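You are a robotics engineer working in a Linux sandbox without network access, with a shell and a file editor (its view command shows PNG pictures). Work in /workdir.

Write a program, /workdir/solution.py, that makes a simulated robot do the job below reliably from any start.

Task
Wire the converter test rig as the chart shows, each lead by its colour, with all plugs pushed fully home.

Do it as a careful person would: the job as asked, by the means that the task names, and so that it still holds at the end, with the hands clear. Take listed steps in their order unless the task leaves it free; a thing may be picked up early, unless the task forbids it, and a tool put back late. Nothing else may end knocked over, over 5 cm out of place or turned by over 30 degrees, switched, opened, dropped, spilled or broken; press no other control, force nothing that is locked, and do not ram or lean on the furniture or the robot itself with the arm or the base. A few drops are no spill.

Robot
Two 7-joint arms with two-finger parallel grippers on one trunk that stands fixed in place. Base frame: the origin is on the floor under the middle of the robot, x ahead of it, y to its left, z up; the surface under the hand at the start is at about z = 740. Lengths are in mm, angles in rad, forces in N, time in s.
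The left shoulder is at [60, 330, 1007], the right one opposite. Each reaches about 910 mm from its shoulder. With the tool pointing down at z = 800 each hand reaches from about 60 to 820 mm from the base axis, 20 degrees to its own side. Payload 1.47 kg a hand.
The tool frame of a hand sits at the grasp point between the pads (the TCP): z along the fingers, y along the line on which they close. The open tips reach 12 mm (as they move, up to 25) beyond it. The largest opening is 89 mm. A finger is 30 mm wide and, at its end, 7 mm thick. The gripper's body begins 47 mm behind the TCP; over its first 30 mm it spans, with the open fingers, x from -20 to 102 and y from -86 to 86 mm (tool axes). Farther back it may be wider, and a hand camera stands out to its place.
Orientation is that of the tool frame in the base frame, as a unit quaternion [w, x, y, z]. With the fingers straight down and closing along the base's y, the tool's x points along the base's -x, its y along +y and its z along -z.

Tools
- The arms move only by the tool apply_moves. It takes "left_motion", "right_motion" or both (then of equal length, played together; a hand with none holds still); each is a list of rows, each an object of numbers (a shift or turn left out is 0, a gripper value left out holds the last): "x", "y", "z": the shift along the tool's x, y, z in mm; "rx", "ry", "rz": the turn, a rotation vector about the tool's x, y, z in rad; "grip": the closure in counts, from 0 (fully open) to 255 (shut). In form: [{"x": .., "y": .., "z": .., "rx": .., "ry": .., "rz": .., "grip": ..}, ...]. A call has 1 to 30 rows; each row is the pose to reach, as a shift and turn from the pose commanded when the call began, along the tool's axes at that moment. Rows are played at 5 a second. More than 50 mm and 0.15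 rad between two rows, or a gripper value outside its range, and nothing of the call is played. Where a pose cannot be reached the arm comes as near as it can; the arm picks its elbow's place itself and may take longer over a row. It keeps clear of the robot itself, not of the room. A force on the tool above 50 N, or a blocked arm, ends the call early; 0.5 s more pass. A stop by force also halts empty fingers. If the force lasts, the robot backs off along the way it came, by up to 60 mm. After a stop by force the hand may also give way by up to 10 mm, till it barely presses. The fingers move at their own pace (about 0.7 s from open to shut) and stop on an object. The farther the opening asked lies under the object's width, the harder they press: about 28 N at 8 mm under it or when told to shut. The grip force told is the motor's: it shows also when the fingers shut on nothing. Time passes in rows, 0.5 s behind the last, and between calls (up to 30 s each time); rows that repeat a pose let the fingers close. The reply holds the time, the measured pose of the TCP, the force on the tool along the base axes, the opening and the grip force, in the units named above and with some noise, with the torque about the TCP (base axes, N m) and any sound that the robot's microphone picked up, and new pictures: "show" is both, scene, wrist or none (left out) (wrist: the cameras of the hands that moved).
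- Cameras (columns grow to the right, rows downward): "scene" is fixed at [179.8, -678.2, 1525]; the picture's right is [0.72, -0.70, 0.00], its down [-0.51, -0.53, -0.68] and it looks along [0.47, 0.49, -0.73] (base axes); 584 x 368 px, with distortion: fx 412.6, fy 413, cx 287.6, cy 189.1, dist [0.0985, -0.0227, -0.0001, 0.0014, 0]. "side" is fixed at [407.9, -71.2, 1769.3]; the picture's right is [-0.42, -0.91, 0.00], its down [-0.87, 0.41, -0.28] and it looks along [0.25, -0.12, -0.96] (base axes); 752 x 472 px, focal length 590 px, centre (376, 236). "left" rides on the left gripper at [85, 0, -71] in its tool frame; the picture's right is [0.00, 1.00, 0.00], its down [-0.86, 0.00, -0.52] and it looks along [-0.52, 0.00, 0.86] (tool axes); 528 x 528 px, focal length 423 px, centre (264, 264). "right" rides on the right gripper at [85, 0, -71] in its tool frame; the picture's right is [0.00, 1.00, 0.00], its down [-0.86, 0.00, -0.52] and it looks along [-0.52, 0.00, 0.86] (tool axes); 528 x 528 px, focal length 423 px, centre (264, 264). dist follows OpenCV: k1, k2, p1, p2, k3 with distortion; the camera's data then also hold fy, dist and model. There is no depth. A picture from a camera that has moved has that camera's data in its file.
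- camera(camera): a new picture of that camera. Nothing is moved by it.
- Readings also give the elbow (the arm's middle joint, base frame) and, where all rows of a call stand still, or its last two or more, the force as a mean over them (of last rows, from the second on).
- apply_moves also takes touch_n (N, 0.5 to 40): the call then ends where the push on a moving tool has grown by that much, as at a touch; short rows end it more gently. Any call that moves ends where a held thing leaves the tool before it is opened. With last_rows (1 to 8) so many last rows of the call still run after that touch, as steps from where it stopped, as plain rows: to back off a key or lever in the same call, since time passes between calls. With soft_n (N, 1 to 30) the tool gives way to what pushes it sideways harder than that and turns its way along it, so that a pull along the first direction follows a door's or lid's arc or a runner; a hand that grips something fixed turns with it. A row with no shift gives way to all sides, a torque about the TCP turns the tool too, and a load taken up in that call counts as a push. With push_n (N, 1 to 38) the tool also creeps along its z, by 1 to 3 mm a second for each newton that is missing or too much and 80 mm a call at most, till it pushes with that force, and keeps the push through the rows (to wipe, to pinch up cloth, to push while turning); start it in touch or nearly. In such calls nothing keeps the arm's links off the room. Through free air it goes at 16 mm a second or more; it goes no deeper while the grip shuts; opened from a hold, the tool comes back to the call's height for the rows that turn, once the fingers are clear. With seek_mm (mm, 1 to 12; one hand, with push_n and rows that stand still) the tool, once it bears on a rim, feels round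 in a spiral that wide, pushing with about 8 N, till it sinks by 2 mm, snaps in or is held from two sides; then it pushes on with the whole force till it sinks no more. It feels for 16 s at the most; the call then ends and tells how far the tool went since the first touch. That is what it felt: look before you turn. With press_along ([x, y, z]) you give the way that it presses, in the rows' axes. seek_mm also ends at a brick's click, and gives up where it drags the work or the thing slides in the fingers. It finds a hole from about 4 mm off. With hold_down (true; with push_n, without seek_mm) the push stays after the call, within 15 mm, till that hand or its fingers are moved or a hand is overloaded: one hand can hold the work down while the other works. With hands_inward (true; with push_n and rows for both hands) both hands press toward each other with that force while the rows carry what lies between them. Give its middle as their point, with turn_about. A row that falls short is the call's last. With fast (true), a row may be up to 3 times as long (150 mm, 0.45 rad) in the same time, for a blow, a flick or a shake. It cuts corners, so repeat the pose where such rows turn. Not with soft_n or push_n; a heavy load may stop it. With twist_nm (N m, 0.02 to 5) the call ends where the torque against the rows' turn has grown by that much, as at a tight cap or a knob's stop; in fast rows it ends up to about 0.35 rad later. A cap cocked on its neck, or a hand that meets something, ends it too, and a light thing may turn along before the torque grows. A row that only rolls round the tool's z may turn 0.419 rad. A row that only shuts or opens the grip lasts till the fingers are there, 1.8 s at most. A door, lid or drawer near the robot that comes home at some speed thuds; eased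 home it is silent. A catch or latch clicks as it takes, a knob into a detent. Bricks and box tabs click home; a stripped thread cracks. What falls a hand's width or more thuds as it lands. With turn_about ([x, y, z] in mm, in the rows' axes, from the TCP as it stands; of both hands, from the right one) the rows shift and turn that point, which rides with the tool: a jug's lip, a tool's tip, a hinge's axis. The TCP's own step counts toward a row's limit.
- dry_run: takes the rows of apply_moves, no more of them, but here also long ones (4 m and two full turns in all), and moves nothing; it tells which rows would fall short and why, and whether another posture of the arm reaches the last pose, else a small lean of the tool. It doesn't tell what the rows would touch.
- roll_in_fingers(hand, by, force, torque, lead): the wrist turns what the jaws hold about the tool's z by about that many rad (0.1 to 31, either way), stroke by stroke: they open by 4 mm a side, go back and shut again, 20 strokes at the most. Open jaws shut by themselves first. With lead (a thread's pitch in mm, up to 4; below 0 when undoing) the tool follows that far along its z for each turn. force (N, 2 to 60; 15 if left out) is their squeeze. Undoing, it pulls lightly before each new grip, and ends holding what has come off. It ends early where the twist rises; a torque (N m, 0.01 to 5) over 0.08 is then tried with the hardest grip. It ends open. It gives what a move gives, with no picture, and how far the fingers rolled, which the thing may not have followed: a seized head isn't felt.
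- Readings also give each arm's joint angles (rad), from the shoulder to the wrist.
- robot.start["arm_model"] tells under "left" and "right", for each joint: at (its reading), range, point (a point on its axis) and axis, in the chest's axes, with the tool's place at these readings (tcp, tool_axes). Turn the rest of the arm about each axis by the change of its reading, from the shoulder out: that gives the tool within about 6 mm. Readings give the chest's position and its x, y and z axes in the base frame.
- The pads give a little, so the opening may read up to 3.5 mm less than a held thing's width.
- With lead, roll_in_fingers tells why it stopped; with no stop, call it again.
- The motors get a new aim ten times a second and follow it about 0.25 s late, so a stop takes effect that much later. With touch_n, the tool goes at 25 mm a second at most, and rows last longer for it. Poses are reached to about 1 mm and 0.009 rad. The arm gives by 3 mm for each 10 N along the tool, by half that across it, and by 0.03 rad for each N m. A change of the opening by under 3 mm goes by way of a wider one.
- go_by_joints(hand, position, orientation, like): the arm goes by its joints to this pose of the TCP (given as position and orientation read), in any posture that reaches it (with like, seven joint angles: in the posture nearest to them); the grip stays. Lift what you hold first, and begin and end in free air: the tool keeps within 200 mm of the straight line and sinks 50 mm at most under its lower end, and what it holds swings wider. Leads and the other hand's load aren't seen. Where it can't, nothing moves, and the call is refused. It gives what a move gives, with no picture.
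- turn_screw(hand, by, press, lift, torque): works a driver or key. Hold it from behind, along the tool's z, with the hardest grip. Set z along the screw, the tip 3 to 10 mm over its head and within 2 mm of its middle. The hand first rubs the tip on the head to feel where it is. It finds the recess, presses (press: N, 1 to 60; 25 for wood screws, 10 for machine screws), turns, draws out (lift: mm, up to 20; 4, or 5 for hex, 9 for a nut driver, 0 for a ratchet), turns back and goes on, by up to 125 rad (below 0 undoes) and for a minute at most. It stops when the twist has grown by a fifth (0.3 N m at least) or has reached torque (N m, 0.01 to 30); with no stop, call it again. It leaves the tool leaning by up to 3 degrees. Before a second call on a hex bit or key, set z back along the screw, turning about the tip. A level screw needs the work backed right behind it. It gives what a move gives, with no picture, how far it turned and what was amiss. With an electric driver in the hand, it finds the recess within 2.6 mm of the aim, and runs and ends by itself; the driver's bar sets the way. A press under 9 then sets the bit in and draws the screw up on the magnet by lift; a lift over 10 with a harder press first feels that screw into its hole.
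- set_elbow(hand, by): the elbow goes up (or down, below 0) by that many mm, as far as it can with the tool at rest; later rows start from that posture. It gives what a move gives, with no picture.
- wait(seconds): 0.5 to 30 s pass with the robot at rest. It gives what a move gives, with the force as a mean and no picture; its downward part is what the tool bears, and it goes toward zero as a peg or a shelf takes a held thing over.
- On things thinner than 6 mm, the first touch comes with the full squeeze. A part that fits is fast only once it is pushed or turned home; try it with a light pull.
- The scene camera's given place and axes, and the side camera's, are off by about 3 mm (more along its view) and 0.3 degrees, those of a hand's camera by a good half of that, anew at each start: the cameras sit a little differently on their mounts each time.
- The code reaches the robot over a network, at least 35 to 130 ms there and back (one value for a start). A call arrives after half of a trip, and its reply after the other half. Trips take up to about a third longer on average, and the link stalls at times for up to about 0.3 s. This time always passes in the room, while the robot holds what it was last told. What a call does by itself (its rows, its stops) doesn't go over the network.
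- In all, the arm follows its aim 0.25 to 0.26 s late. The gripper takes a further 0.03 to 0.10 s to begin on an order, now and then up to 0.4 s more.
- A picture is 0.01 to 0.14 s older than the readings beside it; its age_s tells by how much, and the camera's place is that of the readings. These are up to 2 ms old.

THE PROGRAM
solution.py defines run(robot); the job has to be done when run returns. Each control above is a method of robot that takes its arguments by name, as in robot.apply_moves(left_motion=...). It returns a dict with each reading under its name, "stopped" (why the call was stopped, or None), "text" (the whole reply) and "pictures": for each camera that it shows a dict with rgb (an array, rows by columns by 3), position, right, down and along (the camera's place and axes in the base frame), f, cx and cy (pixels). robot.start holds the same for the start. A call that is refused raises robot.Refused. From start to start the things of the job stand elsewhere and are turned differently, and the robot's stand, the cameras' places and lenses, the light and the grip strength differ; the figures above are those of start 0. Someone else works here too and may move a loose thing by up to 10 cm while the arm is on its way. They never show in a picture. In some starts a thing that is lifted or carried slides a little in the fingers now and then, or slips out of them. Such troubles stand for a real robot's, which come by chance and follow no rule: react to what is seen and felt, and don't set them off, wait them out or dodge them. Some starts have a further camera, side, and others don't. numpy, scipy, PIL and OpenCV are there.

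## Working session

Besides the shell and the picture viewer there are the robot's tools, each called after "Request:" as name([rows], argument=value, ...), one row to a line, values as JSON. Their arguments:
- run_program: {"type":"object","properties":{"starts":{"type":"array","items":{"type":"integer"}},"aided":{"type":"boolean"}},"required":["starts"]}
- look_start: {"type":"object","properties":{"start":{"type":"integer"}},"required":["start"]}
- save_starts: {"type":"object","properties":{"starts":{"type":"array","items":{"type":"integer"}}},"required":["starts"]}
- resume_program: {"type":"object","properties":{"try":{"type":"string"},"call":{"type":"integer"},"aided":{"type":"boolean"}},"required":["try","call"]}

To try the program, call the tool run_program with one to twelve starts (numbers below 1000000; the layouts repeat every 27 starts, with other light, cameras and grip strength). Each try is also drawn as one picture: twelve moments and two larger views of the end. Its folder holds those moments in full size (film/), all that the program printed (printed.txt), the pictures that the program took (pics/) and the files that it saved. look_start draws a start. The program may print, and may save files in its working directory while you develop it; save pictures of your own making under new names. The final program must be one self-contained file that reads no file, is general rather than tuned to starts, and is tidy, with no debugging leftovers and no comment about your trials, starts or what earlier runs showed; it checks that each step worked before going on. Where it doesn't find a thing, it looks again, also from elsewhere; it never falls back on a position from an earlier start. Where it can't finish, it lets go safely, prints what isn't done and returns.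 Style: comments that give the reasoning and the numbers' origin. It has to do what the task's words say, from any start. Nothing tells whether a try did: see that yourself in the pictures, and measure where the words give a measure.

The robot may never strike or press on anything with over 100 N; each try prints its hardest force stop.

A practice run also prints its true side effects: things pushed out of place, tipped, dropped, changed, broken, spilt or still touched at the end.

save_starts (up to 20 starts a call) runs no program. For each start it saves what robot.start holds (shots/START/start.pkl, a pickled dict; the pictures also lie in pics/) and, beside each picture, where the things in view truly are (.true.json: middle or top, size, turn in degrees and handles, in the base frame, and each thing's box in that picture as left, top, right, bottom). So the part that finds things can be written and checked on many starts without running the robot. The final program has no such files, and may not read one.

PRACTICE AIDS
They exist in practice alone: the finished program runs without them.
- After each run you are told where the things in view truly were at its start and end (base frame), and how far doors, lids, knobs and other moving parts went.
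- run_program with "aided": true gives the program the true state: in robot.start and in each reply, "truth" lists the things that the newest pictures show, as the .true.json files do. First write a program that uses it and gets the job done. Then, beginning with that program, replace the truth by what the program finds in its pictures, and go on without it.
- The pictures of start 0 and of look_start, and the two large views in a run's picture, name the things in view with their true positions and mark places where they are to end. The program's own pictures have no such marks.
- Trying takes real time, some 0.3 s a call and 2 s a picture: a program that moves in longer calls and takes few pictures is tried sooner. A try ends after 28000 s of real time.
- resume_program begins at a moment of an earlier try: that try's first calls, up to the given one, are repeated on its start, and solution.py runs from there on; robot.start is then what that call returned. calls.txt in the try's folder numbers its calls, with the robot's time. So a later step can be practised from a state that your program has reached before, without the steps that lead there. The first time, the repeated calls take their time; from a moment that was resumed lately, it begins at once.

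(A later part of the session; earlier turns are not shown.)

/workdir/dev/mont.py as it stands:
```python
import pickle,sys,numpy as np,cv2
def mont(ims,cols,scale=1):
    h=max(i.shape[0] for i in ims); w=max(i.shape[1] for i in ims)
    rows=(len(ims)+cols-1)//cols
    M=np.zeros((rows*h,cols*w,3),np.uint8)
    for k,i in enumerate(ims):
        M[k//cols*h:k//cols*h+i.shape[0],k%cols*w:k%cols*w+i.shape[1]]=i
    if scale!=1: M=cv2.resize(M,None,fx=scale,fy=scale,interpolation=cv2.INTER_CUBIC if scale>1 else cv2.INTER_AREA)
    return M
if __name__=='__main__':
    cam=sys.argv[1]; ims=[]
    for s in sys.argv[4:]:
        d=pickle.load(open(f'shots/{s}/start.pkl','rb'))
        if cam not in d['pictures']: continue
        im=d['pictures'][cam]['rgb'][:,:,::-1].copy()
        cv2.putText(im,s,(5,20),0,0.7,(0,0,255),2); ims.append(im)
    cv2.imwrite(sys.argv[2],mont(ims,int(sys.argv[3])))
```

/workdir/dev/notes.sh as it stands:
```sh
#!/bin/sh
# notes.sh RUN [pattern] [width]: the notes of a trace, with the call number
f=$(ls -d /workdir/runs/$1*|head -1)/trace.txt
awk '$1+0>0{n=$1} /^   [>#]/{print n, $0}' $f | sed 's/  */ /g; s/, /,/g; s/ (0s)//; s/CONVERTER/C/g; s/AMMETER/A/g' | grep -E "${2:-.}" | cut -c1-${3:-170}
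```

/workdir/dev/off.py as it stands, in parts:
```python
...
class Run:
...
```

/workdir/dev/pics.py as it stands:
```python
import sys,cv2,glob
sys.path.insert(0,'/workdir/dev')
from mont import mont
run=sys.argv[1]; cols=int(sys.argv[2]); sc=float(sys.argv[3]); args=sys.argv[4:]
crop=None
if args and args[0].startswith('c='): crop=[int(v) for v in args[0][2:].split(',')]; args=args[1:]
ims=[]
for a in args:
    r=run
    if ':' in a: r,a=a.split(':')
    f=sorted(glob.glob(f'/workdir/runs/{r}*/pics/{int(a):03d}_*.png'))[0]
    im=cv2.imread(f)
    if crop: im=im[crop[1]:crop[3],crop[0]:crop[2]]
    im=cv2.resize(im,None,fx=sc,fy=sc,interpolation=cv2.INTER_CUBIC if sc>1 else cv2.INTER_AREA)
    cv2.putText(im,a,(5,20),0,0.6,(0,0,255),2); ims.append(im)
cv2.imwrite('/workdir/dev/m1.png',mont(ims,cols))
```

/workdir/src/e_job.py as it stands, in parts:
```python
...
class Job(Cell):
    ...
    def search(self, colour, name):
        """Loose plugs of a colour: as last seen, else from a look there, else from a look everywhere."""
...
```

Request:
run_program(starts=[1,2,3,4,5,6,9,11,14,26])

```text
start 1: the program ran to its end; ended at 440 s after 315 calls; force stops 0; side effects: none; picture: runs/012_start1/film.png
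truly, at the start (base frame, mm): red patch lead middle [641.0, 12.0, 751.0]; red banana plug middle [546.0, -3.0, 754.0], turned -96.0 degrees; red banana plug middle [548.0, 37.0, 754.0], turned 88.0 degrees; yellow patch lead middle [513.0, -226.0, 751.0]; yellow banana plug middle [499.0, -131.0, 754.0], turned 174.0 degrees; yellow banana plug middle [539.0, -133.0, 754.0], turned 0.0 degrees; black patch lead middle [645.0, 97.0, 750.0]; black banana plug middle [531.0, 83.0, 754.0], turned -94.0 degrees; black banana plug middle [533.0, 123.0, 754.0], turned 87.0 degrees; green patch lead middle [613.0, -507.0, 751.0]; green banana plug middle [518.0, -522.0, 754.0], turned -100.0 degrees; green banana plug middle [520.0, -482.0, 754.0], turned 92.0 degrees; blue patch lead middle [613.0, -592.0, 751.0]; blue banana plug middle [514.0, -607.0, 754.0], turned -94.0 degrees; blue banana plug middle [516.0, -567.0, 754.0], turned -94.0 degrees; test rig kit board middle [613.0, -247.0, 744.0], turned -93.0 degrees
truly, at the end (base frame, mm): red patch lead middle [648.0, -98.0, 840.0]; red banana plug middle [647.0, -78.0, 821.0], turned -17.0 degrees; red banana plug middle [642.0, -175.0, 811.0], turned -65.0 degrees; yellow patch lead middle [693.0, -243.0, 891.0]; yellow banana plug middle [691.0, -276.0, 805.0], turned 74.0 degrees; yellow banana plug middle [640.0, -215.0, 811.0], turned -6.0 degrees; black patch lead middle [626.0, -167.0, 821.0]; black banana plug middle [645.0, -118.0, 821.0], turned 1.0 degrees; black banana plug middle [636.0, -273.0, 805.0], turned -73.0 degrees; green patch lead middle [684.0, -380.0, 869.0]; green banana plug middle [689.0, -326.0, 805.0], turned 21.0 degrees; green banana plug middle [631.0, -381.0, 801.0],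 turned 5.0 degrees; blue patch lead middle [667.0, -379.0, 876.0]; blue banana plug middle [634.0, -323.0, 805.0], turned 54.0 degrees; blue banana plug middle [629.0, -421.0, 801.0], turned 4.0 degrees; test rig kit board middle [613.0, -247.0, 744.0], turned -93.0 degrees
The yellow plug is in AMMETER COM.
The yellow plug is in CONVERTER IN +.
The green plug is in LOAD 1.
The green plug is in CONVERTER OUT +.
The black plug is in SUPPLY -.
The black plug is in CONVERTER IN -.
The red plug is in SUPPLY +.
The red plug is in AMMETER A.
The blue plug is in LOAD 2.
The blue plug is in CONVERTER OUT -.
All ten plugs are home.

start 2: the program ran to its end; ended at 445 s after 318 calls; force stops 0; side effects: none; picture: runs/012_start2/film.png
truly, at the start (base frame, mm): red patch lead middle [668.0, -24.0, 751.0]; red banana plug middle [575.0, -44.0, 754.0], turned -93.0 degrees; red banana plug middle [574.0, -5.0, 754.0], turned 91.0 degrees; yellow patch lead middle [556.0, -269.0, 751.0]; yellow banana plug middle [535.0, -175.0, 754.0], turned 177.0 degrees; yellow banana plug middle [575.0, -175.0, 754.0], turned 4.0 degrees; black patch lead middle [667.0, 61.0, 750.0]; black banana plug middle [554.0, 40.0, 754.0], turned -90.0 degrees; black banana plug middle [554.0, 80.0, 754.0], turned 91.0 degrees; green patch lead middle [673.0, -543.0, 751.0]; green banana plug middle [579.0, -564.0, 754.0], turned -96.0 degrees; green banana plug middle [579.0, -524.0, 754.0], turned 96.0 degrees; blue patch lead middle [679.0, -628.0, 751.0]; blue banana plug middle [580.0, -649.0, 754.0], turned -91.0 degrees; blue banana plug middle [580.0, -609.0, 754.0], turned -90.0 degrees; test rig kit board middle [656.0, -284.0, 744.0], turned -89.0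 degrees
truly, at the end (base frame, mm): red patch lead middle [711.0, -162.0, 886.0]; red banana plug middle [680.0, -114.0, 821.0], turned -13.0 degrees; red banana plug middle [681.0, -211.0, 811.0], turned -53.0 degrees; yellow patch lead middle [741.0, -271.0, 887.0]; yellow banana plug middle [737.0, -308.0, 805.0], turned 77.0 degrees; yellow banana plug middle [681.0, -251.0, 811.0], turned -1.0 degrees; black patch lead middle [665.0, -201.0, 822.0]; black banana plug middle [680.0, -154.0, 821.0], turned -3.0 degrees; black banana plug middle [682.0, -309.0, 805.0], turned -65.0 degrees; green patch lead middle [733.0, -411.0, 875.0]; green banana plug middle [737.0, -358.0, 805.0], turned 23.0 degrees; green banana plug middle [683.0, -417.0, 801.0], turned 19.0 degrees; blue patch lead middle [719.0, -412.0, 875.0]; blue banana plug middle [682.0, -359.0, 805.0], turned 49.0 degrees; blue banana plug middle [683.0, -457.0, 801.0], turned 6.0 degrees; test rig kit board middle [656.0, -284.0, 744.0], turned -89.0 degrees
The yellow plug is in AMMETER COM.
The yellow plug is in CONVERTER IN +.
The green plug is in LOAD 1.
The green plug is in CONVERTER OUT +.
The black plug is in SUPPLY -.
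The black plug is in CONVERTER IN -.
The red plug is in SUPPLY +.
The red plug is in AMMETER A.
The blue plug is in LOAD 2.
The blue plug is in CONVERTER OUT -.
All ten plugs are home.

start 3: the program ran to its end; ended at 458 s after 321 calls; force stops 0; side effects: none; picture: runs/012_start3/film.png
truly, at the start (base frame, mm): red patch lead middle [569.0, -27.0, 751.0]; red banana plug middle [478.0, -57.0, 754.0], turned -87.0 degrees; red banana plug middle [474.0, -18.0, 754.0], turned 97.0 degrees; yellow patch lead middle [483.0, -282.0, 751.0]; yellow banana plug middle [453.0, -192.0, 754.0], turned -177.0 degrees; yellow banana plug middle [493.0, -187.0, 754.0], turned 10.0 degrees; black patch lead middle [559.0, 58.0, 750.0]; black banana plug middle [449.0, 25.0, 754.0], turned -84.0 degrees; black banana plug middle [444.0, 64.0, 754.0], turned 97.0 degrees; green patch lead middle [629.0, -543.0, 751.0]; green banana plug middle [539.0, -574.0, 754.0], turned -90.0 degrees; green banana plug middle [534.0, -534.0, 754.0], turned 102.0 degrees; blue patch lead middle [644.0, -627.0, 751.0]; blue banana plug middle [548.0, -658.0, 754.0], turned -85.0 degrees; blue banana plug middle [544.0, -619.0, 754.0], turned -84.0 degrees; test rig kit board middle [585.0, -287.0, 744.0], turned -83.0 degrees
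truly, at the end (base frame, mm): red patch lead middle [594.0, -134.0, 841.0]; red banana plug middle [590.0, -115.0, 821.0], turned 1.0 degrees; red banana plug middle [602.0, -211.0, 810.0], turned -55.0 degrees; yellow patch lead middle [668.0, -264.0, 886.0]; yellow banana plug middle [668.0, -302.0, 805.0], turned 76.0 degrees; yellow banana plug middle [606.0, -251.0, 811.0], turned 7.0 degrees; black patch lead middle [584.0, -205.0, 821.0]; black banana plug middle [595.0, -155.0, 821.0], turned 9.0 degrees; black banana plug middle [613.0, -308.0, 805.0], turned -65.0 degrees; green patch lead middle [680.0, -406.0, 866.0]; green banana plug middle [673.0, -352.0, 805.0], turned 32.0 degrees; green banana plug middle [626.0, -416.0, 801.0], turned 21.0 degrees; blue patch lead middle [629.0, -439.0, 826.0]; blue banana plug middle [619.0, -358.0, 805.0], turned 64.0 degrees; blue banana plug middle [630.0, -456.0, 801.0], turned 19.0 degrees; test rig kit board middle [585.0, -287.0, 744.0], turned -83.0 degrees
The yellow plug is in AMMETER COM.
The yellow plug is in CONVERTER IN +.
The green plug is in LOAD 1.
The green plug is in CONVERTER OUT +.
The black plug is in SUPPLY -.
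The black plug is in CONVERTER IN -.
The red plug is in SUPPLY +.
The red plug is in AMMETER A.
The blue plug is in LOAD 2.
The blue plug is in CONVERTER OUT -.
All ten plugs are home.

start 4: the program ran to its end; ended at 538 s after 394 calls; force stops 0; side effects: none; picture: runs/012_start4/film.png
truly, at the start (base frame, mm): red patch lead middle [673.0, 99.0, 751.0]; red banana plug middle [579.0, 81.0, 754.0], turned -95.0 degrees; red banana plug middle [580.0, 121.0, 754.0], turned 89.0 degrees; yellow patch lead middle [553.0, -142.0, 751.0]; yellow banana plug middle [536.0, -48.0, 754.0], turned 175.0 degrees; yellow banana plug middle [576.0, -49.0, 754.0], turned 2.0 degrees; black patch lead middle [675.0, 184.0, 750.0]; black banana plug middle [561.0, 167.0, 754.0], turned -92.0 degrees; black banana plug middle [562.0, 207.0, 754.0], turned 89.0 degrees; green patch lead middle [661.0, -420.0, 751.0]; green banana plug middle [567.0, -439.0, 754.0], turned -98.0 degrees; green banana plug middle [568.0, -398.0, 754.0], turned 94.0 degrees; blue patch lead middle [664.0, -506.0, 751.0]; blue banana plug middle [565.0, -523.0, 754.0], turned -93.0 degrees; blue banana plug middle [566.0, -483.0, 754.0], turned -92.0 degrees; test rig kit board middle [653.0, -160.0, 744.0], turned -91.0 degrees
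truly, at the end (base frame, mm): red patch lead middle [678.0, -10.0, 840.0]; red banana plug middle [682.0, 9.0, 821.0], turned -25.0 degrees; red banana plug middle [680.0, -88.0, 811.0], turned -71.0 degrees; yellow patch lead middle [745.0, -141.0, 874.0]; yellow banana plug middle [732.0, -187.0, 805.0], turned 46.0 degrees; yellow banana plug middle [679.0, -128.0, 811.0], turned 3.0 degrees; black patch lead middle [664.0, -79.0, 821.0]; black banana plug middle [681.0, -31.0, 821.0], turned 0.0 degrees; black banana plug middle [677.0, -186.0, 805.0], turned -50.0 degrees; green patch lead middle [728.0, -292.0, 870.0]; green banana plug middle [731.0, -237.0, 805.0], turned 28.0 degrees; green banana plug middle [675.0, -294.0, 801.0], turned 13.0 degrees; blue patch lead middle [712.0, -291.0, 876.0]; blue banana plug middle [677.0, -236.0, 805.0], turned 63.0 degrees; blue banana plug middle [674.0, -334.0, 801.0], turned 18.0 degrees
The yellow plug is in AMMETER COM.
CONVERTER IN +: the right hand did not arrive: stopped (right hand): the held thing left the tool; the commanded pose is now the measured one.
The yellow plug is in CONVERTER IN +.
LOAD 1: the right hand did not arrive: stopped (right hand): the held thing left the tool; the commanded pose is now the measured one.
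The green plug is in LOAD 1.
The green plug is in CONVERTER OUT +.
The black plug is in SUPPLY -.
The black plug is in CONVERTER IN -.
The red plug is in SUPPLY +.
The red plug has slid in the fingers.
The red plug is in AMMETER A.
LOAD 2: the right hand did not arrive: stopped (right hand): the held thing left the tool; the commanded pose is now the measured one.
The blue plug has slid in the fingers.
The blue plug is in LOAD 2.
The blue plug is in CONVERTER OUT -.
All ten plugs are home.

start 5: the program ran to its end; ended at 570 s after 385 calls; force stops 0; side effects: none; picture: runs/012_start5/film.png
truly, at the start (base frame, mm): red patch lead middle [581.0, 29.0, 751.0]; red banana plug middle [490.0, 1.0, 754.0], turned -88.0 degrees; red banana plug middle [486.0, 41.0, 754.0], turned 96.0 degrees; yellow patch lead middle [489.0, -224.0, 751.0]; yellow banana plug middle [461.0, -132.0, 754.0], turned -178.0 degrees; yellow banana plug middle [501.0, -129.0, 754.0], turned 8.0 degrees; black patch lead middle [574.0, 114.0, 750.0]; black banana plug middle [463.0, 84.0, 754.0], turned -86.0 degrees; black banana plug middle [459.0, 124.0, 754.0], turned 96.0 degrees; green patch lead middle [627.0, -488.0, 751.0]; green banana plug middle [536.0, -517.0, 754.0], turned -92.0 degrees; green banana plug middle [532.0, -477.0, 754.0], turned 100.0 degrees; blue patch lead middle [640.0, -572.0, 751.0]; blue banana plug middle [543.0, -601.0, 754.0], turned -86.0 degrees; blue banana plug middle [540.0, -561.0, 754.0], turned -86.0 degrees; test rig kit board middle [590.0, -231.0, 744.0], turned -85.0 degrees
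truly, at the end (base frame, mm): red patch lead middle [636.0, -106.0, 884.0]; red banana plug middle [600.0, -59.0, 821.0], turned -9.0 degrees; red banana plug middle [609.0, -156.0, 811.0], turned -47.0 degrees; yellow patch lead middle [677.0, -206.0, 882.0]; yellow banana plug middle [672.0, -249.0, 805.0], turned 79.0 degrees; yellow banana plug middle [613.0, -196.0, 811.0], turned 31.0 degrees; black patch lead middle [597.0, -148.0, 827.0]; black banana plug middle [604.0, -99.0, 821.0], turned 1.0 degrees; black banana plug middle [618.0, -253.0, 805.0], turned -51.0 degrees; green patch lead middle [680.0, -353.0, 869.0]; green banana plug middle [677.0, -298.0, 805.0], turned 34.0 degrees; green banana plug middle [627.0, -361.0, 801.0], turned 11.0 degrees; blue patch lead middle [664.0, -353.0, 873.0]; blue banana plug middle [622.0, -303.0, 805.0], turned 57.0 degrees; blue banana plug middle [631.0, -401.0, 801.0], turned 17.0 degrees; test rig kit board middle [590.0, -231.0, 744.0], turned -85.0 degrees
The yellow plug is in AMMETER COM.
The yellow plug is in CONVERTER IN +.
The green plug is in LOAD 1.
The green plug is in CONVERTER OUT +.
The black plug is in SUPPLY -.
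The black plug is in CONVERTER IN -.
The red plug is in SUPPLY +.
The red plug is in AMMETER A.
The blue plug is in LOAD 2.
The blue plug is in CONVERTER OUT -.
All ten plugs are home.

start 6: the program ran to its end; ended at 557 s after 400 calls; force stops 0; side effects: none; picture: runs/012_start6/film.png
truly, at the start (base frame, mm): red patch lead middle [680.0, 17.0, 751.0]; red banana plug middle [585.0, 4.0, 754.0], turned -97.0 degrees; red banana plug middle [588.0, 44.0, 754.0], turned 87.0 degrees; yellow patch lead middle [548.0, -218.0, 751.0]; yellow banana plug middle [535.0, -124.0, 754.0], turned 173.0 degrees; yellow banana plug middle [575.0, -126.0, 754.0], turned -1.0 degrees; black patch lead middle [686.0, 102.0, 750.0]; black banana plug middle [571.0, 90.0, 754.0], turned -95.0 degrees; black banana plug middle [574.0, 130.0, 754.0], turned 86.0 degrees; green patch lead middle [643.0, -501.0, 751.0]; green banana plug middle [548.0, -515.0, 754.0], turned -101.0 degrees; green banana plug middle [551.0, -475.0, 754.0], turned 91.0 degrees; blue patch lead middle [642.0, -586.0, 751.0]; blue banana plug middle [542.0, -600.0, 754.0], turned -95.0 degrees; blue banana plug middle [545.0, -560.0, 754.0], turned -95.0 degrees; test rig kit board middle [647.0, -241.0, 744.0], turned -94.0 degrees
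truly, at the end (base frame, mm): red patch lead middle [677.0, -91.0, 840.0]; red banana plug middle [685.0, -74.0, 821.0], turned -13.0 degrees; red banana plug middle [678.0, -170.0, 811.0], turned -54.0 degrees; yellow patch lead middle [730.0, -234.0, 889.0]; yellow banana plug middle [726.0, -272.0, 805.0], turned 74.0 degrees; yellow banana plug middle [675.0, -210.0, 811.0], turned 0.0 degrees; black patch lead middle [661.0, -163.0, 820.0]; black banana plug middle [682.0, -113.0, 821.0], turned -3.0 degrees; black banana plug middle [671.0, -268.0, 805.0], turned -62.0 degrees; green patch lead middle [716.0, -376.0, 871.0]; green banana plug middle [722.0, -322.0, 805.0], turned 21.0 degrees; green banana plug middle [663.0, -376.0, 801.0], turned -3.0 degrees; blue patch lead middle [685.0, -357.0, 830.0]; blue banana plug middle [668.0, -318.0, 805.0], turned 69.0 degrees; blue banana plug middle [661.0, -416.0, 801.0], turned 139.0 degrees; test rig kit board middle [648.0, -241.0, 744.0], turned -94.0 degrees
The yellow plug is in AMMETER COM.
The yellow plug has slid in the fingers.
The yellow plug is in CONVERTER IN +.
The green plug is in LOAD 1.
The green plug is in CONVERTER OUT +.
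The black plug has slid in the fingers.
The black plug is in SUPPLY -.
The black plug is in CONVERTER IN -.
The red plug is in SUPPLY +.
The red plug is in AMMETER A.
The blue plug has slid in the fingers.
LOAD 2: the right hand did not arrive: stopped (right hand): the held thing left the tool; the commanded pose is now the measured one.
Moving the blue plug to a better place.
The blue plug is in LOAD 2.
The blue plug is in CONVERTER OUT -.
All ten plugs are home.

start 9: the program ran to its end; ended at 455 s after 328 calls; force stops 0; side effects: none; picture: runs/012_start9/film.png
truly, at the start (base frame, mm): red patch lead middle [696.0, 25.0, 751.0]; red banana plug middle [603.0, 1.0, 754.0], turned -91.0 degrees; red banana plug middle [602.0, 41.0, 754.0], turned 93.0 degrees; yellow patch lead middle [592.0, -223.0, 751.0]; yellow banana plug middle [569.0, -131.0, 754.0], turned 179.0 degrees; yellow banana plug middle [609.0, -129.0, 754.0], turned 6.0 degrees; black patch lead middle [693.0, 110.0, 750.0]; black banana plug middle [580.0, 86.0, 754.0], turned -88.0 degrees; black banana plug middle [578.0, 125.0, 754.0], turned 93.0 degrees; green patch lead middle [719.0, -494.0, 751.0]; green banana plug middle [626.0, -518.0, 754.0], turned -94.0 degrees; green banana plug middle [624.0, -478.0, 754.0], turned 98.0 degrees; blue patch lead middle [727.0, -578.0, 751.0]; blue banana plug middle [630.0, -603.0, 754.0], turned -89.0 degrees; blue banana plug middle [628.0, -563.0, 754.0], turned -88.0 degrees
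truly, at the end (base frame, mm): red patch lead middle [715.0, -84.0, 841.0]; red banana plug middle [711.0, -64.0, 821.0], turned -7.0 degrees; red banana plug middle [715.0, -161.0, 811.0], turned -54.0 degrees; yellow patch lead middle [773.0, -222.0, 891.0]; yellow banana plug middle [774.0, -256.0, 805.0], turned 74.0 degrees; yellow banana plug middle [717.0, -201.0, 811.0], turned 7.0 degrees; black patch lead middle [697.0, -153.0, 820.0]; black banana plug middle [713.0, -104.0, 821.0], turned -10.0 degrees; black banana plug middle [719.0, -259.0, 805.0], turned -41.0 degrees; green patch lead middle [777.0, -361.0, 869.0]; green banana plug middle [777.0, -306.0, 805.0], turned 31.0 degrees; green banana plug middle [724.0, -367.0, 801.0], turned 9.0 degrees; blue patch lead middle [759.0, -361.0, 876.0]; blue banana plug middle [722.0, -309.0, 805.0], turned 57.0 degrees; blue banana plug middle [726.0, -407.0, 801.0], turned 9.0 degrees
The yellow plug is in AMMETER COM.
The yellow plug is in CONVERTER IN +.
The green plug is in LOAD 1.
The green plug is in CONVERTER OUT +.
The black plug is in SUPPLY -.
The black plug is in CONVERTER IN -.
The red plug is in SUPPLY +.
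The red plug is in AMMETER A.
The blue plug is in LOAD 2.
The blue plug is in CONVERTER OUT -.
All ten plugs are home.

start 11: the program ran to its end; ended at 453 s after 320 calls; force stops 0; side effects: none; picture: runs/012_start11/film.png
truly, at the start (base frame, mm): red patch lead middle [713.0, -30.0, 751.0]; red banana plug middle [619.0, -47.0, 754.0], turned -95.0 degrees; red banana plug middle [620.0, -7.0, 754.0], turned 89.0 degrees; yellow patch lead middle [593.0, -271.0, 751.0]; yellow banana plug middle [576.0, -177.0, 754.0], turned 175.0 degrees; yellow banana plug middle [616.0, -178.0, 754.0], turned 2.0 degrees; black patch lead middle [716.0, 55.0, 750.0]; black banana plug middle [601.0, 38.0, 754.0], turned -92.0 degrees; black banana plug middle [602.0, 78.0, 754.0], turned 89.0 degrees; green patch lead middle [701.0, -549.0, 751.0]; green banana plug middle [607.0, -567.0, 754.0], turned -98.0 degrees; green banana plug middle [608.0, -527.0, 754.0], turned 94.0 degrees; blue patch lead middle [704.0, -634.0, 751.0]; blue banana plug middle [605.0, -652.0, 754.0], turned -93.0 degrees; blue banana plug middle [606.0, -612.0, 754.0], turned -92.0 degrees; test rig kit board middle [693.0, -289.0, 744.0], turned -91.0 degrees
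truly, at the end (base frame, mm): red patch lead middle [726.0, -140.0, 841.0]; red banana plug middle [722.0, -120.0, 821.0], turned -10.0 degrees; red banana plug middle [720.0, -217.0, 811.0], turned -72.0 degrees; yellow patch lead middle [773.0, -282.0, 891.0]; yellow banana plug middle [773.0, -316.0, 805.0], turned 68.0 degrees; yellow banana plug middle [719.0, -257.0, 811.0], turned 3.0 degrees; black patch lead middle [706.0, -206.0, 823.0]; black banana plug middle [721.0, -160.0, 821.0], turned -11.0 degrees; black banana plug middle [718.0, -315.0, 805.0], turned -65.0 degrees; green patch lead middle [769.0, -421.0, 868.0]; green banana plug middle [772.0, -366.0, 805.0], turned 26.0 degrees; green banana plug middle [715.0, -423.0, 801.0], turned 8.0 degrees; blue patch lead middle [753.0, -419.0, 873.0]; blue banana plug middle [717.0, -365.0, 805.0], turned 50.0 degrees; blue banana plug middle [714.0, -463.0, 801.0], turned 4.0 degrees; test rig kit board middle [693.0, -289.0, 744.0], turned -91.0 degrees
Going on, although no hand can look at [ 721. -190.  799.].
Going on, although no hand can look at [ 721. -190.  799.].
The yellow plug is in AMMETER COM.
The yellow plug is in CONVERTER IN +.
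The green plug is in LOAD 1.
The green plug is in CONVERTER OUT +.
The black plug is in SUPPLY -.
The black plug is in CONVERTER IN -.
The red plug is in SUPPLY +.
The red plug is in AMMETER A.
The blue plug is in LOAD 2.
The blue plug is in CONVERTER OUT -.
All ten plugs are home.

start 14: the program ran to its end; ended at 514 s after 357 calls; force stops 0; side effects: none; picture: runs/012_start14/film.png
truly, at the start (base frame, mm): red patch lead middle [735.0, -3.0, 751.0]; red banana plug middle [640.0, -14.0, 754.0], turned -98.0 degrees; red banana plug middle [644.0, 26.0, 754.0], turned 86.0 degrees; yellow patch lead middle [598.0, -235.0, 751.0]; yellow banana plug middle [588.0, -140.0, 754.0], turned 171.0 degrees; yellow banana plug middle [627.0, -144.0, 754.0], turned -2.0 degrees; black patch lead middle [743.0, 82.0, 750.0]; black banana plug middle [628.0, 73.0, 754.0], turned -96.0 degrees; black banana plug middle [631.0, 112.0, 754.0], turned 85.0 degrees; green patch lead middle [688.0, -520.0, 751.0]; green banana plug middle [592.0, -532.0, 754.0], turned -102.0 degrees; green banana plug middle [596.0, -492.0, 754.0], turned 90.0 degrees; blue patch lead middle [685.0, -605.0, 751.0]; blue banana plug middle [585.0, -616.0, 754.0], turned -97.0 degrees; blue banana plug middle [588.0, -577.0, 754.0], turned -96.0 degrees; test rig kit board middle [697.0, -260.0, 744.0], turned -95.0 degrees
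truly, at the end (base frame, mm): red patch lead middle [730.0, -109.0, 843.0]; red banana plug middle [738.0, -93.0, 821.0], turned -12.0 degrees; red banana plug middle [729.0, -190.0, 811.0], turned -51.0 degrees; yellow patch lead middle [777.0, -259.0, 892.0]; yellow banana plug middle [775.0, -292.0, 805.0], turned 69.0 degrees; yellow banana plug middle [725.0, -230.0, 811.0], turned -5.0 degrees; black patch lead middle [713.0, -180.0, 821.0]; black banana plug middle [734.0, -133.0, 821.0], turned -19.0 degrees; black banana plug middle [720.0, -287.0, 805.0], turned -47.0 degrees; green patch lead middle [762.0, -396.0, 872.0]; green banana plug middle [770.0, -342.0, 805.0], turned 19.0 degrees; green banana plug middle [710.0, -395.0, 801.0], turned -7.0 degrees; blue patch lead middle [745.0, -394.0, 878.0]; blue banana plug middle [716.0, -337.0, 805.0], turned 45.0 degrees; blue banana plug middle [707.0, -435.0, 801.0], turned 1.0 degrees
Going on, although no hand can look at [ 730. -163.  798.].
Going on, although no hand can look at [ 730. -163.  798.].
The yellow plug is in AMMETER COM.
The yellow plug is in CONVERTER IN +.
The green plug is in LOAD 1.
The green plug is in CONVERTER OUT +.
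The black plug is in SUPPLY -.
Moving the black plug to a better place.
CONVERTER IN -: the fingers shut to 2.5 mm, not on the black plug.
The black plug is in CONVERTER IN -.
The red plug is in SUPPLY +.
The red plug is in AMMETER A.
The blue plug is in LOAD 2.
The blue plug is in CONVERTER OUT -.
All ten plugs are home.

start 26: the program ran to its end; ended at 497 s after 345 calls; force stops 0; side effects: none; picture: runs/012_start26/film.png
truly, at the start (base frame, mm): red patch lead middle [694.0, 50.0, 751.0]; red banana plug middle [600.0, 31.0, 754.0], turned -94.0 degrees; red banana plug middle [601.0, 71.0, 754.0], turned 90.0 degrees; yellow patch lead middle [576.0, -193.0, 751.0]; yellow banana plug middle [558.0, -99.0, 754.0], turned 176.0 degrees; yellow banana plug middle [598.0, -99.0, 754.0], turned 3.0 degrees; black patch lead middle [696.0, 135.0, 750.0]; black banana plug middle [581.0, 116.0, 754.0], turned -92.0 degrees; black banana plug middle [582.0, 156.0, 754.0], turned 90.0 degrees; green patch lead middle [686.0, -470.0, 751.0]; green banana plug middle [592.0, -489.0, 754.0], turned -98.0 degrees; green banana plug middle [593.0, -449.0, 754.0], turned 95.0 degrees; blue patch lead middle [690.0, -555.0, 751.0]; blue banana plug middle [591.0, -574.0, 754.0], turned -92.0 degrees; blue banana plug middle [592.0, -534.0, 754.0], turned -92.0 degrees; converter test rig middle [736.0, -211.0, 783.0], turned -91.0 degrees
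truly, at the end (base frame, mm): red patch lead middle [695.0, -58.0, 844.0]; red banana plug middle [704.0, -41.0, 821.0], turned -9.0 degrees; red banana plug middle [702.0, -137.0, 811.0], turned -50.0 degrees; yellow patch lead middle [756.0, -202.0, 891.0]; yellow banana plug middle [756.0, -236.0, 805.0], turned 75.0 degrees; yellow banana plug middle [702.0, -177.0, 811.0], turned 0.0 degrees; black patch lead middle [685.0, -129.0, 823.0]; black banana plug middle [704.0, -81.0, 821.0], turned 29.0 degrees; black banana plug middle [701.0, -235.0, 805.0], turned -54.0 degrees; green patch lead middle [752.0, -340.0, 871.0]; green banana plug middle [755.0, -286.0, 805.0], turned 22.0 degrees; green banana plug middle [699.0, -343.0, 800.0], turned 4.0 degrees; blue patch lead middle [735.0, -340.0, 877.0]; blue banana plug middle [700.0, -286.0, 805.0], turned 56.0 degrees; blue banana plug middle [699.0, -383.0, 801.0], turned 15.0 degrees
The yellow plug is in AMMETER COM.
The yellow plug is in CONVERTER IN +.
The green plug is in LOAD 1.
The green plug is in CONVERTER OUT +.
The black plug is in SUPPLY -.
The black plug is in CONVERTER IN -.
The red plug is in SUPPLY +.
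The red plug is in AMMETER A.
The blue plug is in LOAD 2.
The blue plug is in CONVERTER OUT -.
All ten plugs are home.
```

```bash
cd /workdir && for s in 1 2 3 4 5 6 9 11 14 26; do echo "== $s: $(dev/notes.sh 012_start$s/ 'feel 6' | awk '{split($NF,a,","); print}' | sed -E 's/.*,(-?[0-9.]+)\].*/\1/' | awk '{printf "%s ", ($1<-7?"in":"M")}') | $(dev/notes.sh 012_start$s/ 'feel 2' | sed -E 's/.*feel ([0-9]+).*\] ?(.*)/\1\2/' | tr '\n' ' ' | sed 's/snap/s/g')"; dev/notes.sh 012_start$s/ heights 250; done
```

```text
== 1:  | 
== 2:  | 
== 3:  | 
== 4:  | 
== 5:  | 
== 6:  | 
== 9:  | 
== 11:  | 
== 14:  | 
== 26:  | awk: fatal: cannot open file `/workdir/runs/012_start1/calls.txt/trace.txt' for reading: Not a directory
awk: fatal: cannot open file `/workdir/runs/012_start1/calls.txt/trace.txt' for reading: Not a directory
awk: fatal: cannot open file `/workdir/runs/012_start1/calls.txt/trace.txt' for reading: Not a directory
awk: fatal: cannot open file `/workdir/runs/012_start2/calls.txt/trace.txt' for reading: Not a directory
awk: fatal: cannot open file `/workdir/runs/012_start2/calls.txt/trace.txt' for reading: Not a directory
awk: fatal: cannot open file `/workdir/runs/012_start2/calls.txt/trace.txt' for reading: Not a directory
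awk: fatal: cannot open file `/workdir/runs/012_start3/calls.txt/trace.txt' for reading: Not a directory
awk: fatal: cannot open file `/workdir/runs/012_start3/calls.txt/trace.txt' for reading: Not a directory
awk: fatal: cannot open file `/workdir/runs/012_start3/calls.txt/trace.txt' for reading: Not a directory
awk: fatal: cannot open file `/workdir/runs/012_start4/calls.txt/trace.txt' for reading: Not a directory
awk: fatal: cannot open file `/workdir/runs/012_start4/calls.txt/trace.txt' for reading: Not a directory
awk: fatal: cannot open file `/workdir/runs/012_start4/calls.txt/trace.txt' for reading: Not a directory
awk: fatal: cannot open file `/workdir/runs/012_start5/calls.txt/trace.txt' for reading: Not a directory
awk: fatal: cannot open file `/workdir/runs/012_start5/calls.txt/trace.txt' for reading: Not a directory
awk: fatal: cannot open file `/workdir/runs/012_start5/calls.txt/trace.txt' for reading: Not a directory
awk: fatal: cannot open file `/workdir/runs/012_start6/calls.txt/trace.txt' for reading: Not a directory
awk: fatal: cannot open file `/workdir/runs/012_start6/calls.txt/trace.txt' for reading: Not a directory
awk: fatal: cannot open file `/workdir/runs/012_start6/calls.txt/trace.txt' for reading: Not a directory
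awk: fatal: cannot open file `/workdir/runs/012_start9/calls.txt/trace.txt' for reading: Not a directory
awk: fatal: cannot open file `/workdir/runs/012_start9/calls.txt/trace.txt' for reading: Not a directory
awk: fatal: cannot open file `/workdir/runs/012_start9/calls.txt/trace.txt' for reading: Not a directory
awk: fatal: cannot open file `/workdir/runs/012_start11/calls.txt/trace.txt' for reading: Not a directory
awk: fatal: cannot open file `/workdir/runs/012_start11/calls.txt/trace.txt' for reading: Not a directory
awk: fatal: cannot open file `/workdir/runs/012_start11/calls.txt/trace.txt' for reading: Not a directory
awk: fatal: cannot open file `/workdir/runs/012_start14/calls.txt/trace.txt' for reading: Not a directory
awk: fatal: cannot open file `/workdir/runs/012_start14/calls.txt/trace.txt' for reading: Not a directory
awk: fatal: cannot open file `/workdir/runs/012_start14/calls.txt/trace.txt' for reading: Not a directory
awk: fatal: cannot open file `/workdir/runs/012_start26/calls.txt/trace.txt' for reading: Not a directory
awk: fatal: cannot open file `/workdir/runs/012_start26/calls.txt/trace.txt' for reading: Not a directory
awk: fatal: cannot open file `/workdir/runs/012_start26/calls.txt/trace.txt' for reading: Not a directory
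```

```bash
cd /workdir && dev/notes.sh 012_start6/ . 175 | awk '$1>285' | grep -v fit_held | head -50; echo; dev/notes.sh 012_start14/ . 175 | awk '$1>170 && $1<250' | grep -v fit_held
```

```text
awk: fatal: cannot open file `/workdir/runs/012_start6/calls.txt/trace.txt' for reading: Not a directory
awk: fatal: cannot open file `/workdir/runs/012_start14/calls.txt/trace.txt' for reading: Not a directory
```

```bash
cd /workdir && cat > dev/sum.py <<'EOF'
# one line per run: probes (i = in, M = miss), pushes, events, final heights
import sys,glob,re,os
for d in sorted(glob.glob(f'/workdir/runs/{sys.argv[1]}*')):
    out=[]; hs=''
    for l in open(d+'/trace.txt'):
        l=l.strip()
        if l.startswith('> feel 6'): out.append('i' if float(re.search(r'(-?[\d.]+)\]',l).group(1))<-7 else 'M')
        elif l.startswith('> feel 2'): out.append('s' if 'snap' in l else '-')
        elif l.startswith('> push_home'): out.append(('' if l.split()[2]!='None' and abs(float(l.split()[2]))<=1.5 else '('+l.split()[2]+')')+' ')
        elif 'slid' in l: out.append('[slid]')
        elif 'Moving the' in l: out.append('[relay]')
        elif 'left the tool' in l and l.startswith('#'): out.append('[drop]')
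        elif l.startswith('#') and 'plug is in' not in l and 'All ten' not in l: out.append('['+l.split(':')[-1][-38:].strip()+']')
        elif l.startswith('> heights'):
            v=re.findall(r':(None|-?[\d.]+)',l); f=[float(x) for x in v if x!='None']; hs+=f" H{min(f,default=0)}..{max(f,default=0)}"+' None'*v.count('None')
    print(os.path.basename(d)[4:],''.join(out),hs)
EOF
python3 dev/sum.py 012; dev/notes.sh 012_start6 . 175 | awk '$1>285' | grep -v fit_held | head -40; echo; dev/notes.sh 012_start14 . 175 | awk '$1>170 && $1<250' | grep -v fit_held
```

```text
start1 is is is is is is is is is is   H-2.0..0.5
start11 [hand can look at [ 721. -190.  799.].][hand can look at [ 721. -190.  799.].]is is i-s is is is is is(-2.0) is is   H-1.8..0.0
start14 [hand can look at [ 730. -163.  798.].][hand can look at [ 730. -163.  798.].]i-s is is is is [relay][shut to 2.5 mm, not on the black plug.]is is is is is   H-1.5..1.5
start2 is is is is is is is is is is   H-2.0..0.5
start26 is is is is is is is is is is --   H-1.2..0.5 None H-1.8..1.5
start3 i-s is is is is is is(-2.0) is(-2.0) is is   H-2.0..0.5
start4 is [drop]is [drop]is is is is is [slid]is [drop][slid]is is   H-2.0..1.0
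start5 is is is is is is is is is is -- -- --(None)   H-1.5..-0.2 None H-1.5..-0.2 None H-1.2..0.2 None
start6 is [slid]i-s is is [slid]i-s i-s i-s i-s [slid][drop][relay]is is   H-1.8..1.0
start9 is is is is is is is is is is   H-1.5..1.0
286 > push_home -1.0 ['snap'] (26s)
286 # The red plug is in A A.
286 > search [P[-102.9 -324.1 6. ] y-179 r0 s1.00,P[-103. -363.7 6. ] y-179 r0 s0.94]
286 > plan [P[-102.9 -324.1 6. ] y-179 r0 s1.00,G(r c3.7 lean15 o26 plug)] (1s)
293 > study P[-101.8 -325.2 6. ] y-180 r0 s1.00 (9s)
293 > plan [P[-101.8 -325.2 6. ] y-180 r0 s1.00,G(r c1.7 lean15 o26 plug)]
298 > take True (18s)
304 > carry 5.5 (19s)
305 > has_slipped True
305 # The blue plug has slid in the fingers.
312 # LOAD 2: the right hand did not arrive: stopped (right hand): the held thing left the tool; the commanded pose is now the measured one.
318 > search [P[ -49.9 -220. 6. ] y22 r0 s0.98,P[ -83. -338.3 6. ] y-121 r0 s0.83] (6s)
318 > plan [P[ -49.9 -220. 6. ] y22 r0 s0.98,G(r c3.3 lean20 o26 plug)]
323 > study P[ -53.6 -220.5 12.2] y34 r21 s0.85 (8s)
323 > plan [P[ -53.6 -220.5 12.2] y34 r21 s0.85,G(r c2.7 lean15 o26 plug)]
328 > take False (31s)
328 # Moving the blue plug to a better place.
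331 > feel 3 True LOAD 2 [-135.6,-14.6,-28.1] 
338 > search [P[ -71.8 -267.4 6. ] y-84 r0 s1.00,P[-100.4 -176.3 6. ] y144 r0 s0.98] (7s)
338 > plan [P[-100.4 -176.3 6. ] y144 r0 s0.98,G(r c4.3 lean15 o26 plug)]
343 > study P[ -98.8 -176.1 6. ] y143 r0 s0.96 (5s)
343 > plan [P[ -98.8 -176.1 6. ] y143 r0 s0.96,G(r c4.1 lean15 o26 plug)]
348 > take True (22s)
354 > carry 5.5 (17s)
355 > has_slipped False
357 > feel 6.0 True LOAD 2 [0.9,0.5,-11.5] 
357 > find_hole True (10s)
358 > feel 20.0 True LOAD 2 [2.4,0.8,-17.5] snap
362 > push_home 0.0 ['snap'] (11s)
362 # The blue plug is in LOAD 2.
368 > search [P[ -78.1 -266.5 6. ] y-119 r0 s1.00] (7s)
368 > plan [P[ -78.1 -266.5 6. ] y-119 r0 s1.00,G(r c3.9 lean15 o26 plug)]
373 > study P[ -78.6 -265.6 6. ] y-119 r0 s1.00 (5s)
373 > plan [P[ -78.6 -265.6 6. ] y-119 r0 s1.00,G(r c3.6 lean15 o26 plug)]
378 > take True (26s)
383 > carry -4.5 (16s)
384 > has_slipped False
386 > feel 6.0 True C OUT - [0.8,0.4,-12.6] 
386 > find_hole True (11s)
387 > feel 20.0 True C OUT - [2.1,0.5,-18.2] snap

172 > push_home 0.0 ['snap'] (12s)
172 # The black plug is in SUPPLY -.
178 > search [P[-120.8 364.9 6. ] y132 r0 s0.98] (7s)
178 > plan [P[-120.8 364.9 6. ] y132 r0 s0.98,G(l c0.0 lean15 o26 MOVE)] (1s)
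183 > study P[-122.6 366.4 6. ] y132 r0 s0.96 (7s)
183 > plan [P[-122.6 366.4 6. ] y132 r0 s0.96,G(l c0.0 lean15 o26 MOVE)] (1s)
188 > take False (25s)
188 # Moving the black plug to a better place.
190 > feel 3 False SUPPLY + [-136.5,30.1,-59.7] 
197 > search [P[-119.1 177.2 6. ] y171 r0 s0.91,P[-48.6 176.4 6. ] y10 r0 s0.88] (6s)
197 > plan [P[-48.6 176.4 6. ] y10 r0 s0.88,G(r c4.3 lean15 o26 plug)] (1s)
204 > study P[-60.8 173.4 11.2] y1 r17 s0.84 (10s)
204 > plan [P[-60.8 173.4 11.2] y1 r17 s0.84,G(r c2.4 lean15 o26 plug)]
208 # C IN -: the fingers shut to 2.5 mm,not on the black plug.
215 > search [P[-119.4 170. 6. ] y-178 r0 s0.95] (7s)
215 > plan [P[-119.4 170. 6. ] y-178 r0 s0.95,G(r c6.2 lean10 o26 plug)]
221 > study P[-121. 171.6 7. ] y-177 r-5 s0.96 (8s)
221 > plan [P[-121. 171.6 7. ] y-177 r-5 s0.96,G(r c2.8 lean15 o26 plug)]
226 > take True (25s)
232 > carry -5.0 (20s)
233 > has_slipped False
235 > feel 6.0 True C IN - [1.2,0.2,-11.4] 
235 > find_hole True (10s)
236 > feel 20.0 True C IN - [2.7,0.3,-17.1] snap
240 > push_home 0.0 ['snap'] (10s)
240 # The black plug is in C IN -.
240 > search [P[-103.1 279.2 6. ] y-179 r0 s1.00,P[-103.5 239.2 6. ] y-179 r0 s1.00]
240 > plan [P[-103.5 239.2 6. ] y-179 r0 s1.00,G(r c3.6 lean10 o26 plug)] (1s)
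246 > study P[-103.5 240. 6. ] y180 r0 s1.00 (8s)
246 > plan [P[-103.5 240. 6. ] y180 r0 s1.00,G(r c3.6 lean10 o26 plug)]
```

```bash
cd /workdir && dev/notes.sh 012_start5 'heights|check' 250; dev/notes.sh 012_start26 'heights' 250; cd dev; cat > t11.py <<'EOF'
from off import *
# pics.py by call numbers: t11.py cols scale RUN:from-to ...
ims=[]
for a in sys.argv[3:]:
    r,rg=a.split(':'); lo,hi=map(int,(rg+'-'+rg).split('-')[:2]); R=Run(r)
    for i,p in R.pics.items():
        if lo<=p[4]<=hi:
            im=cv2.resize(cv2.imread(p[0]),None,fx=float(sys.argv[2]),fy=float(sys.argv[2]),interpolation=cv2.INTER_AREA); cv2.putText(im,f"{r[-3:]} n{p[4]} p{i}",(5,20),0,0.6,(0,0,255),2); ims.append(im)
cv2.imwrite('m1.png',mont(ims,int(sys.argv[1]))); print(len(ims))
EOF
python3 t11.py 4 0.75 012_start5:372-385 012_start14:195-204
```

```text
320 > heights {A COM:None,C IN +:-1.0,LOAD 1:-1.5,C OUT +:-0.2,SUPPLY -:-0.8,C IN -:-0.8,SUPPLY +:-1.0,A A:-1.0,LOAD 2:-0.2,C OUT -:-0.2} (17s)
333 > check [[],True] (71s)
345 > heights {A COM:None,C IN +:-1.0,LOAD 1:-1.5,C OUT +:-1.0,SUPPLY -:-0.8,C IN -:-1.5,SUPPLY +:-1.0,A A:-0.8,LOAD 2:-0.2,C OUT -:-0.8} (16s)
358 > check [[],True] (55s)
370 > heights {A COM:None,C IN +:-0.5,LOAD 1:0.0,C OUT +:0.2,SUPPLY -:-0.8,C IN -:-1.2,SUPPLY +:-0.8,A A:-0.5,LOAD 2:-0.8,C OUT -:0.0} (15s)
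383 > check [[],True] (56s)
323 > heights {A COM:0.5,C IN +:0.0,LOAD 1:-1.0,C OUT +:-1.2,SUPPLY -:None,C IN -:0.0,SUPPLY +:-0.5,A A:-0.5,LOAD 2:0.5,C OUT -:0.5} (15s)
343 > heights {A COM:1.5,C IN +:-0.5,LOAD 1:-1.5,C OUT +:-1.8,SUPPLY -:0.8,C IN -:-0.5,SUPPLY +:0.0,A A:-0.5,LOAD 2:0.0,C OUT -:0.5} (7s)
5
```

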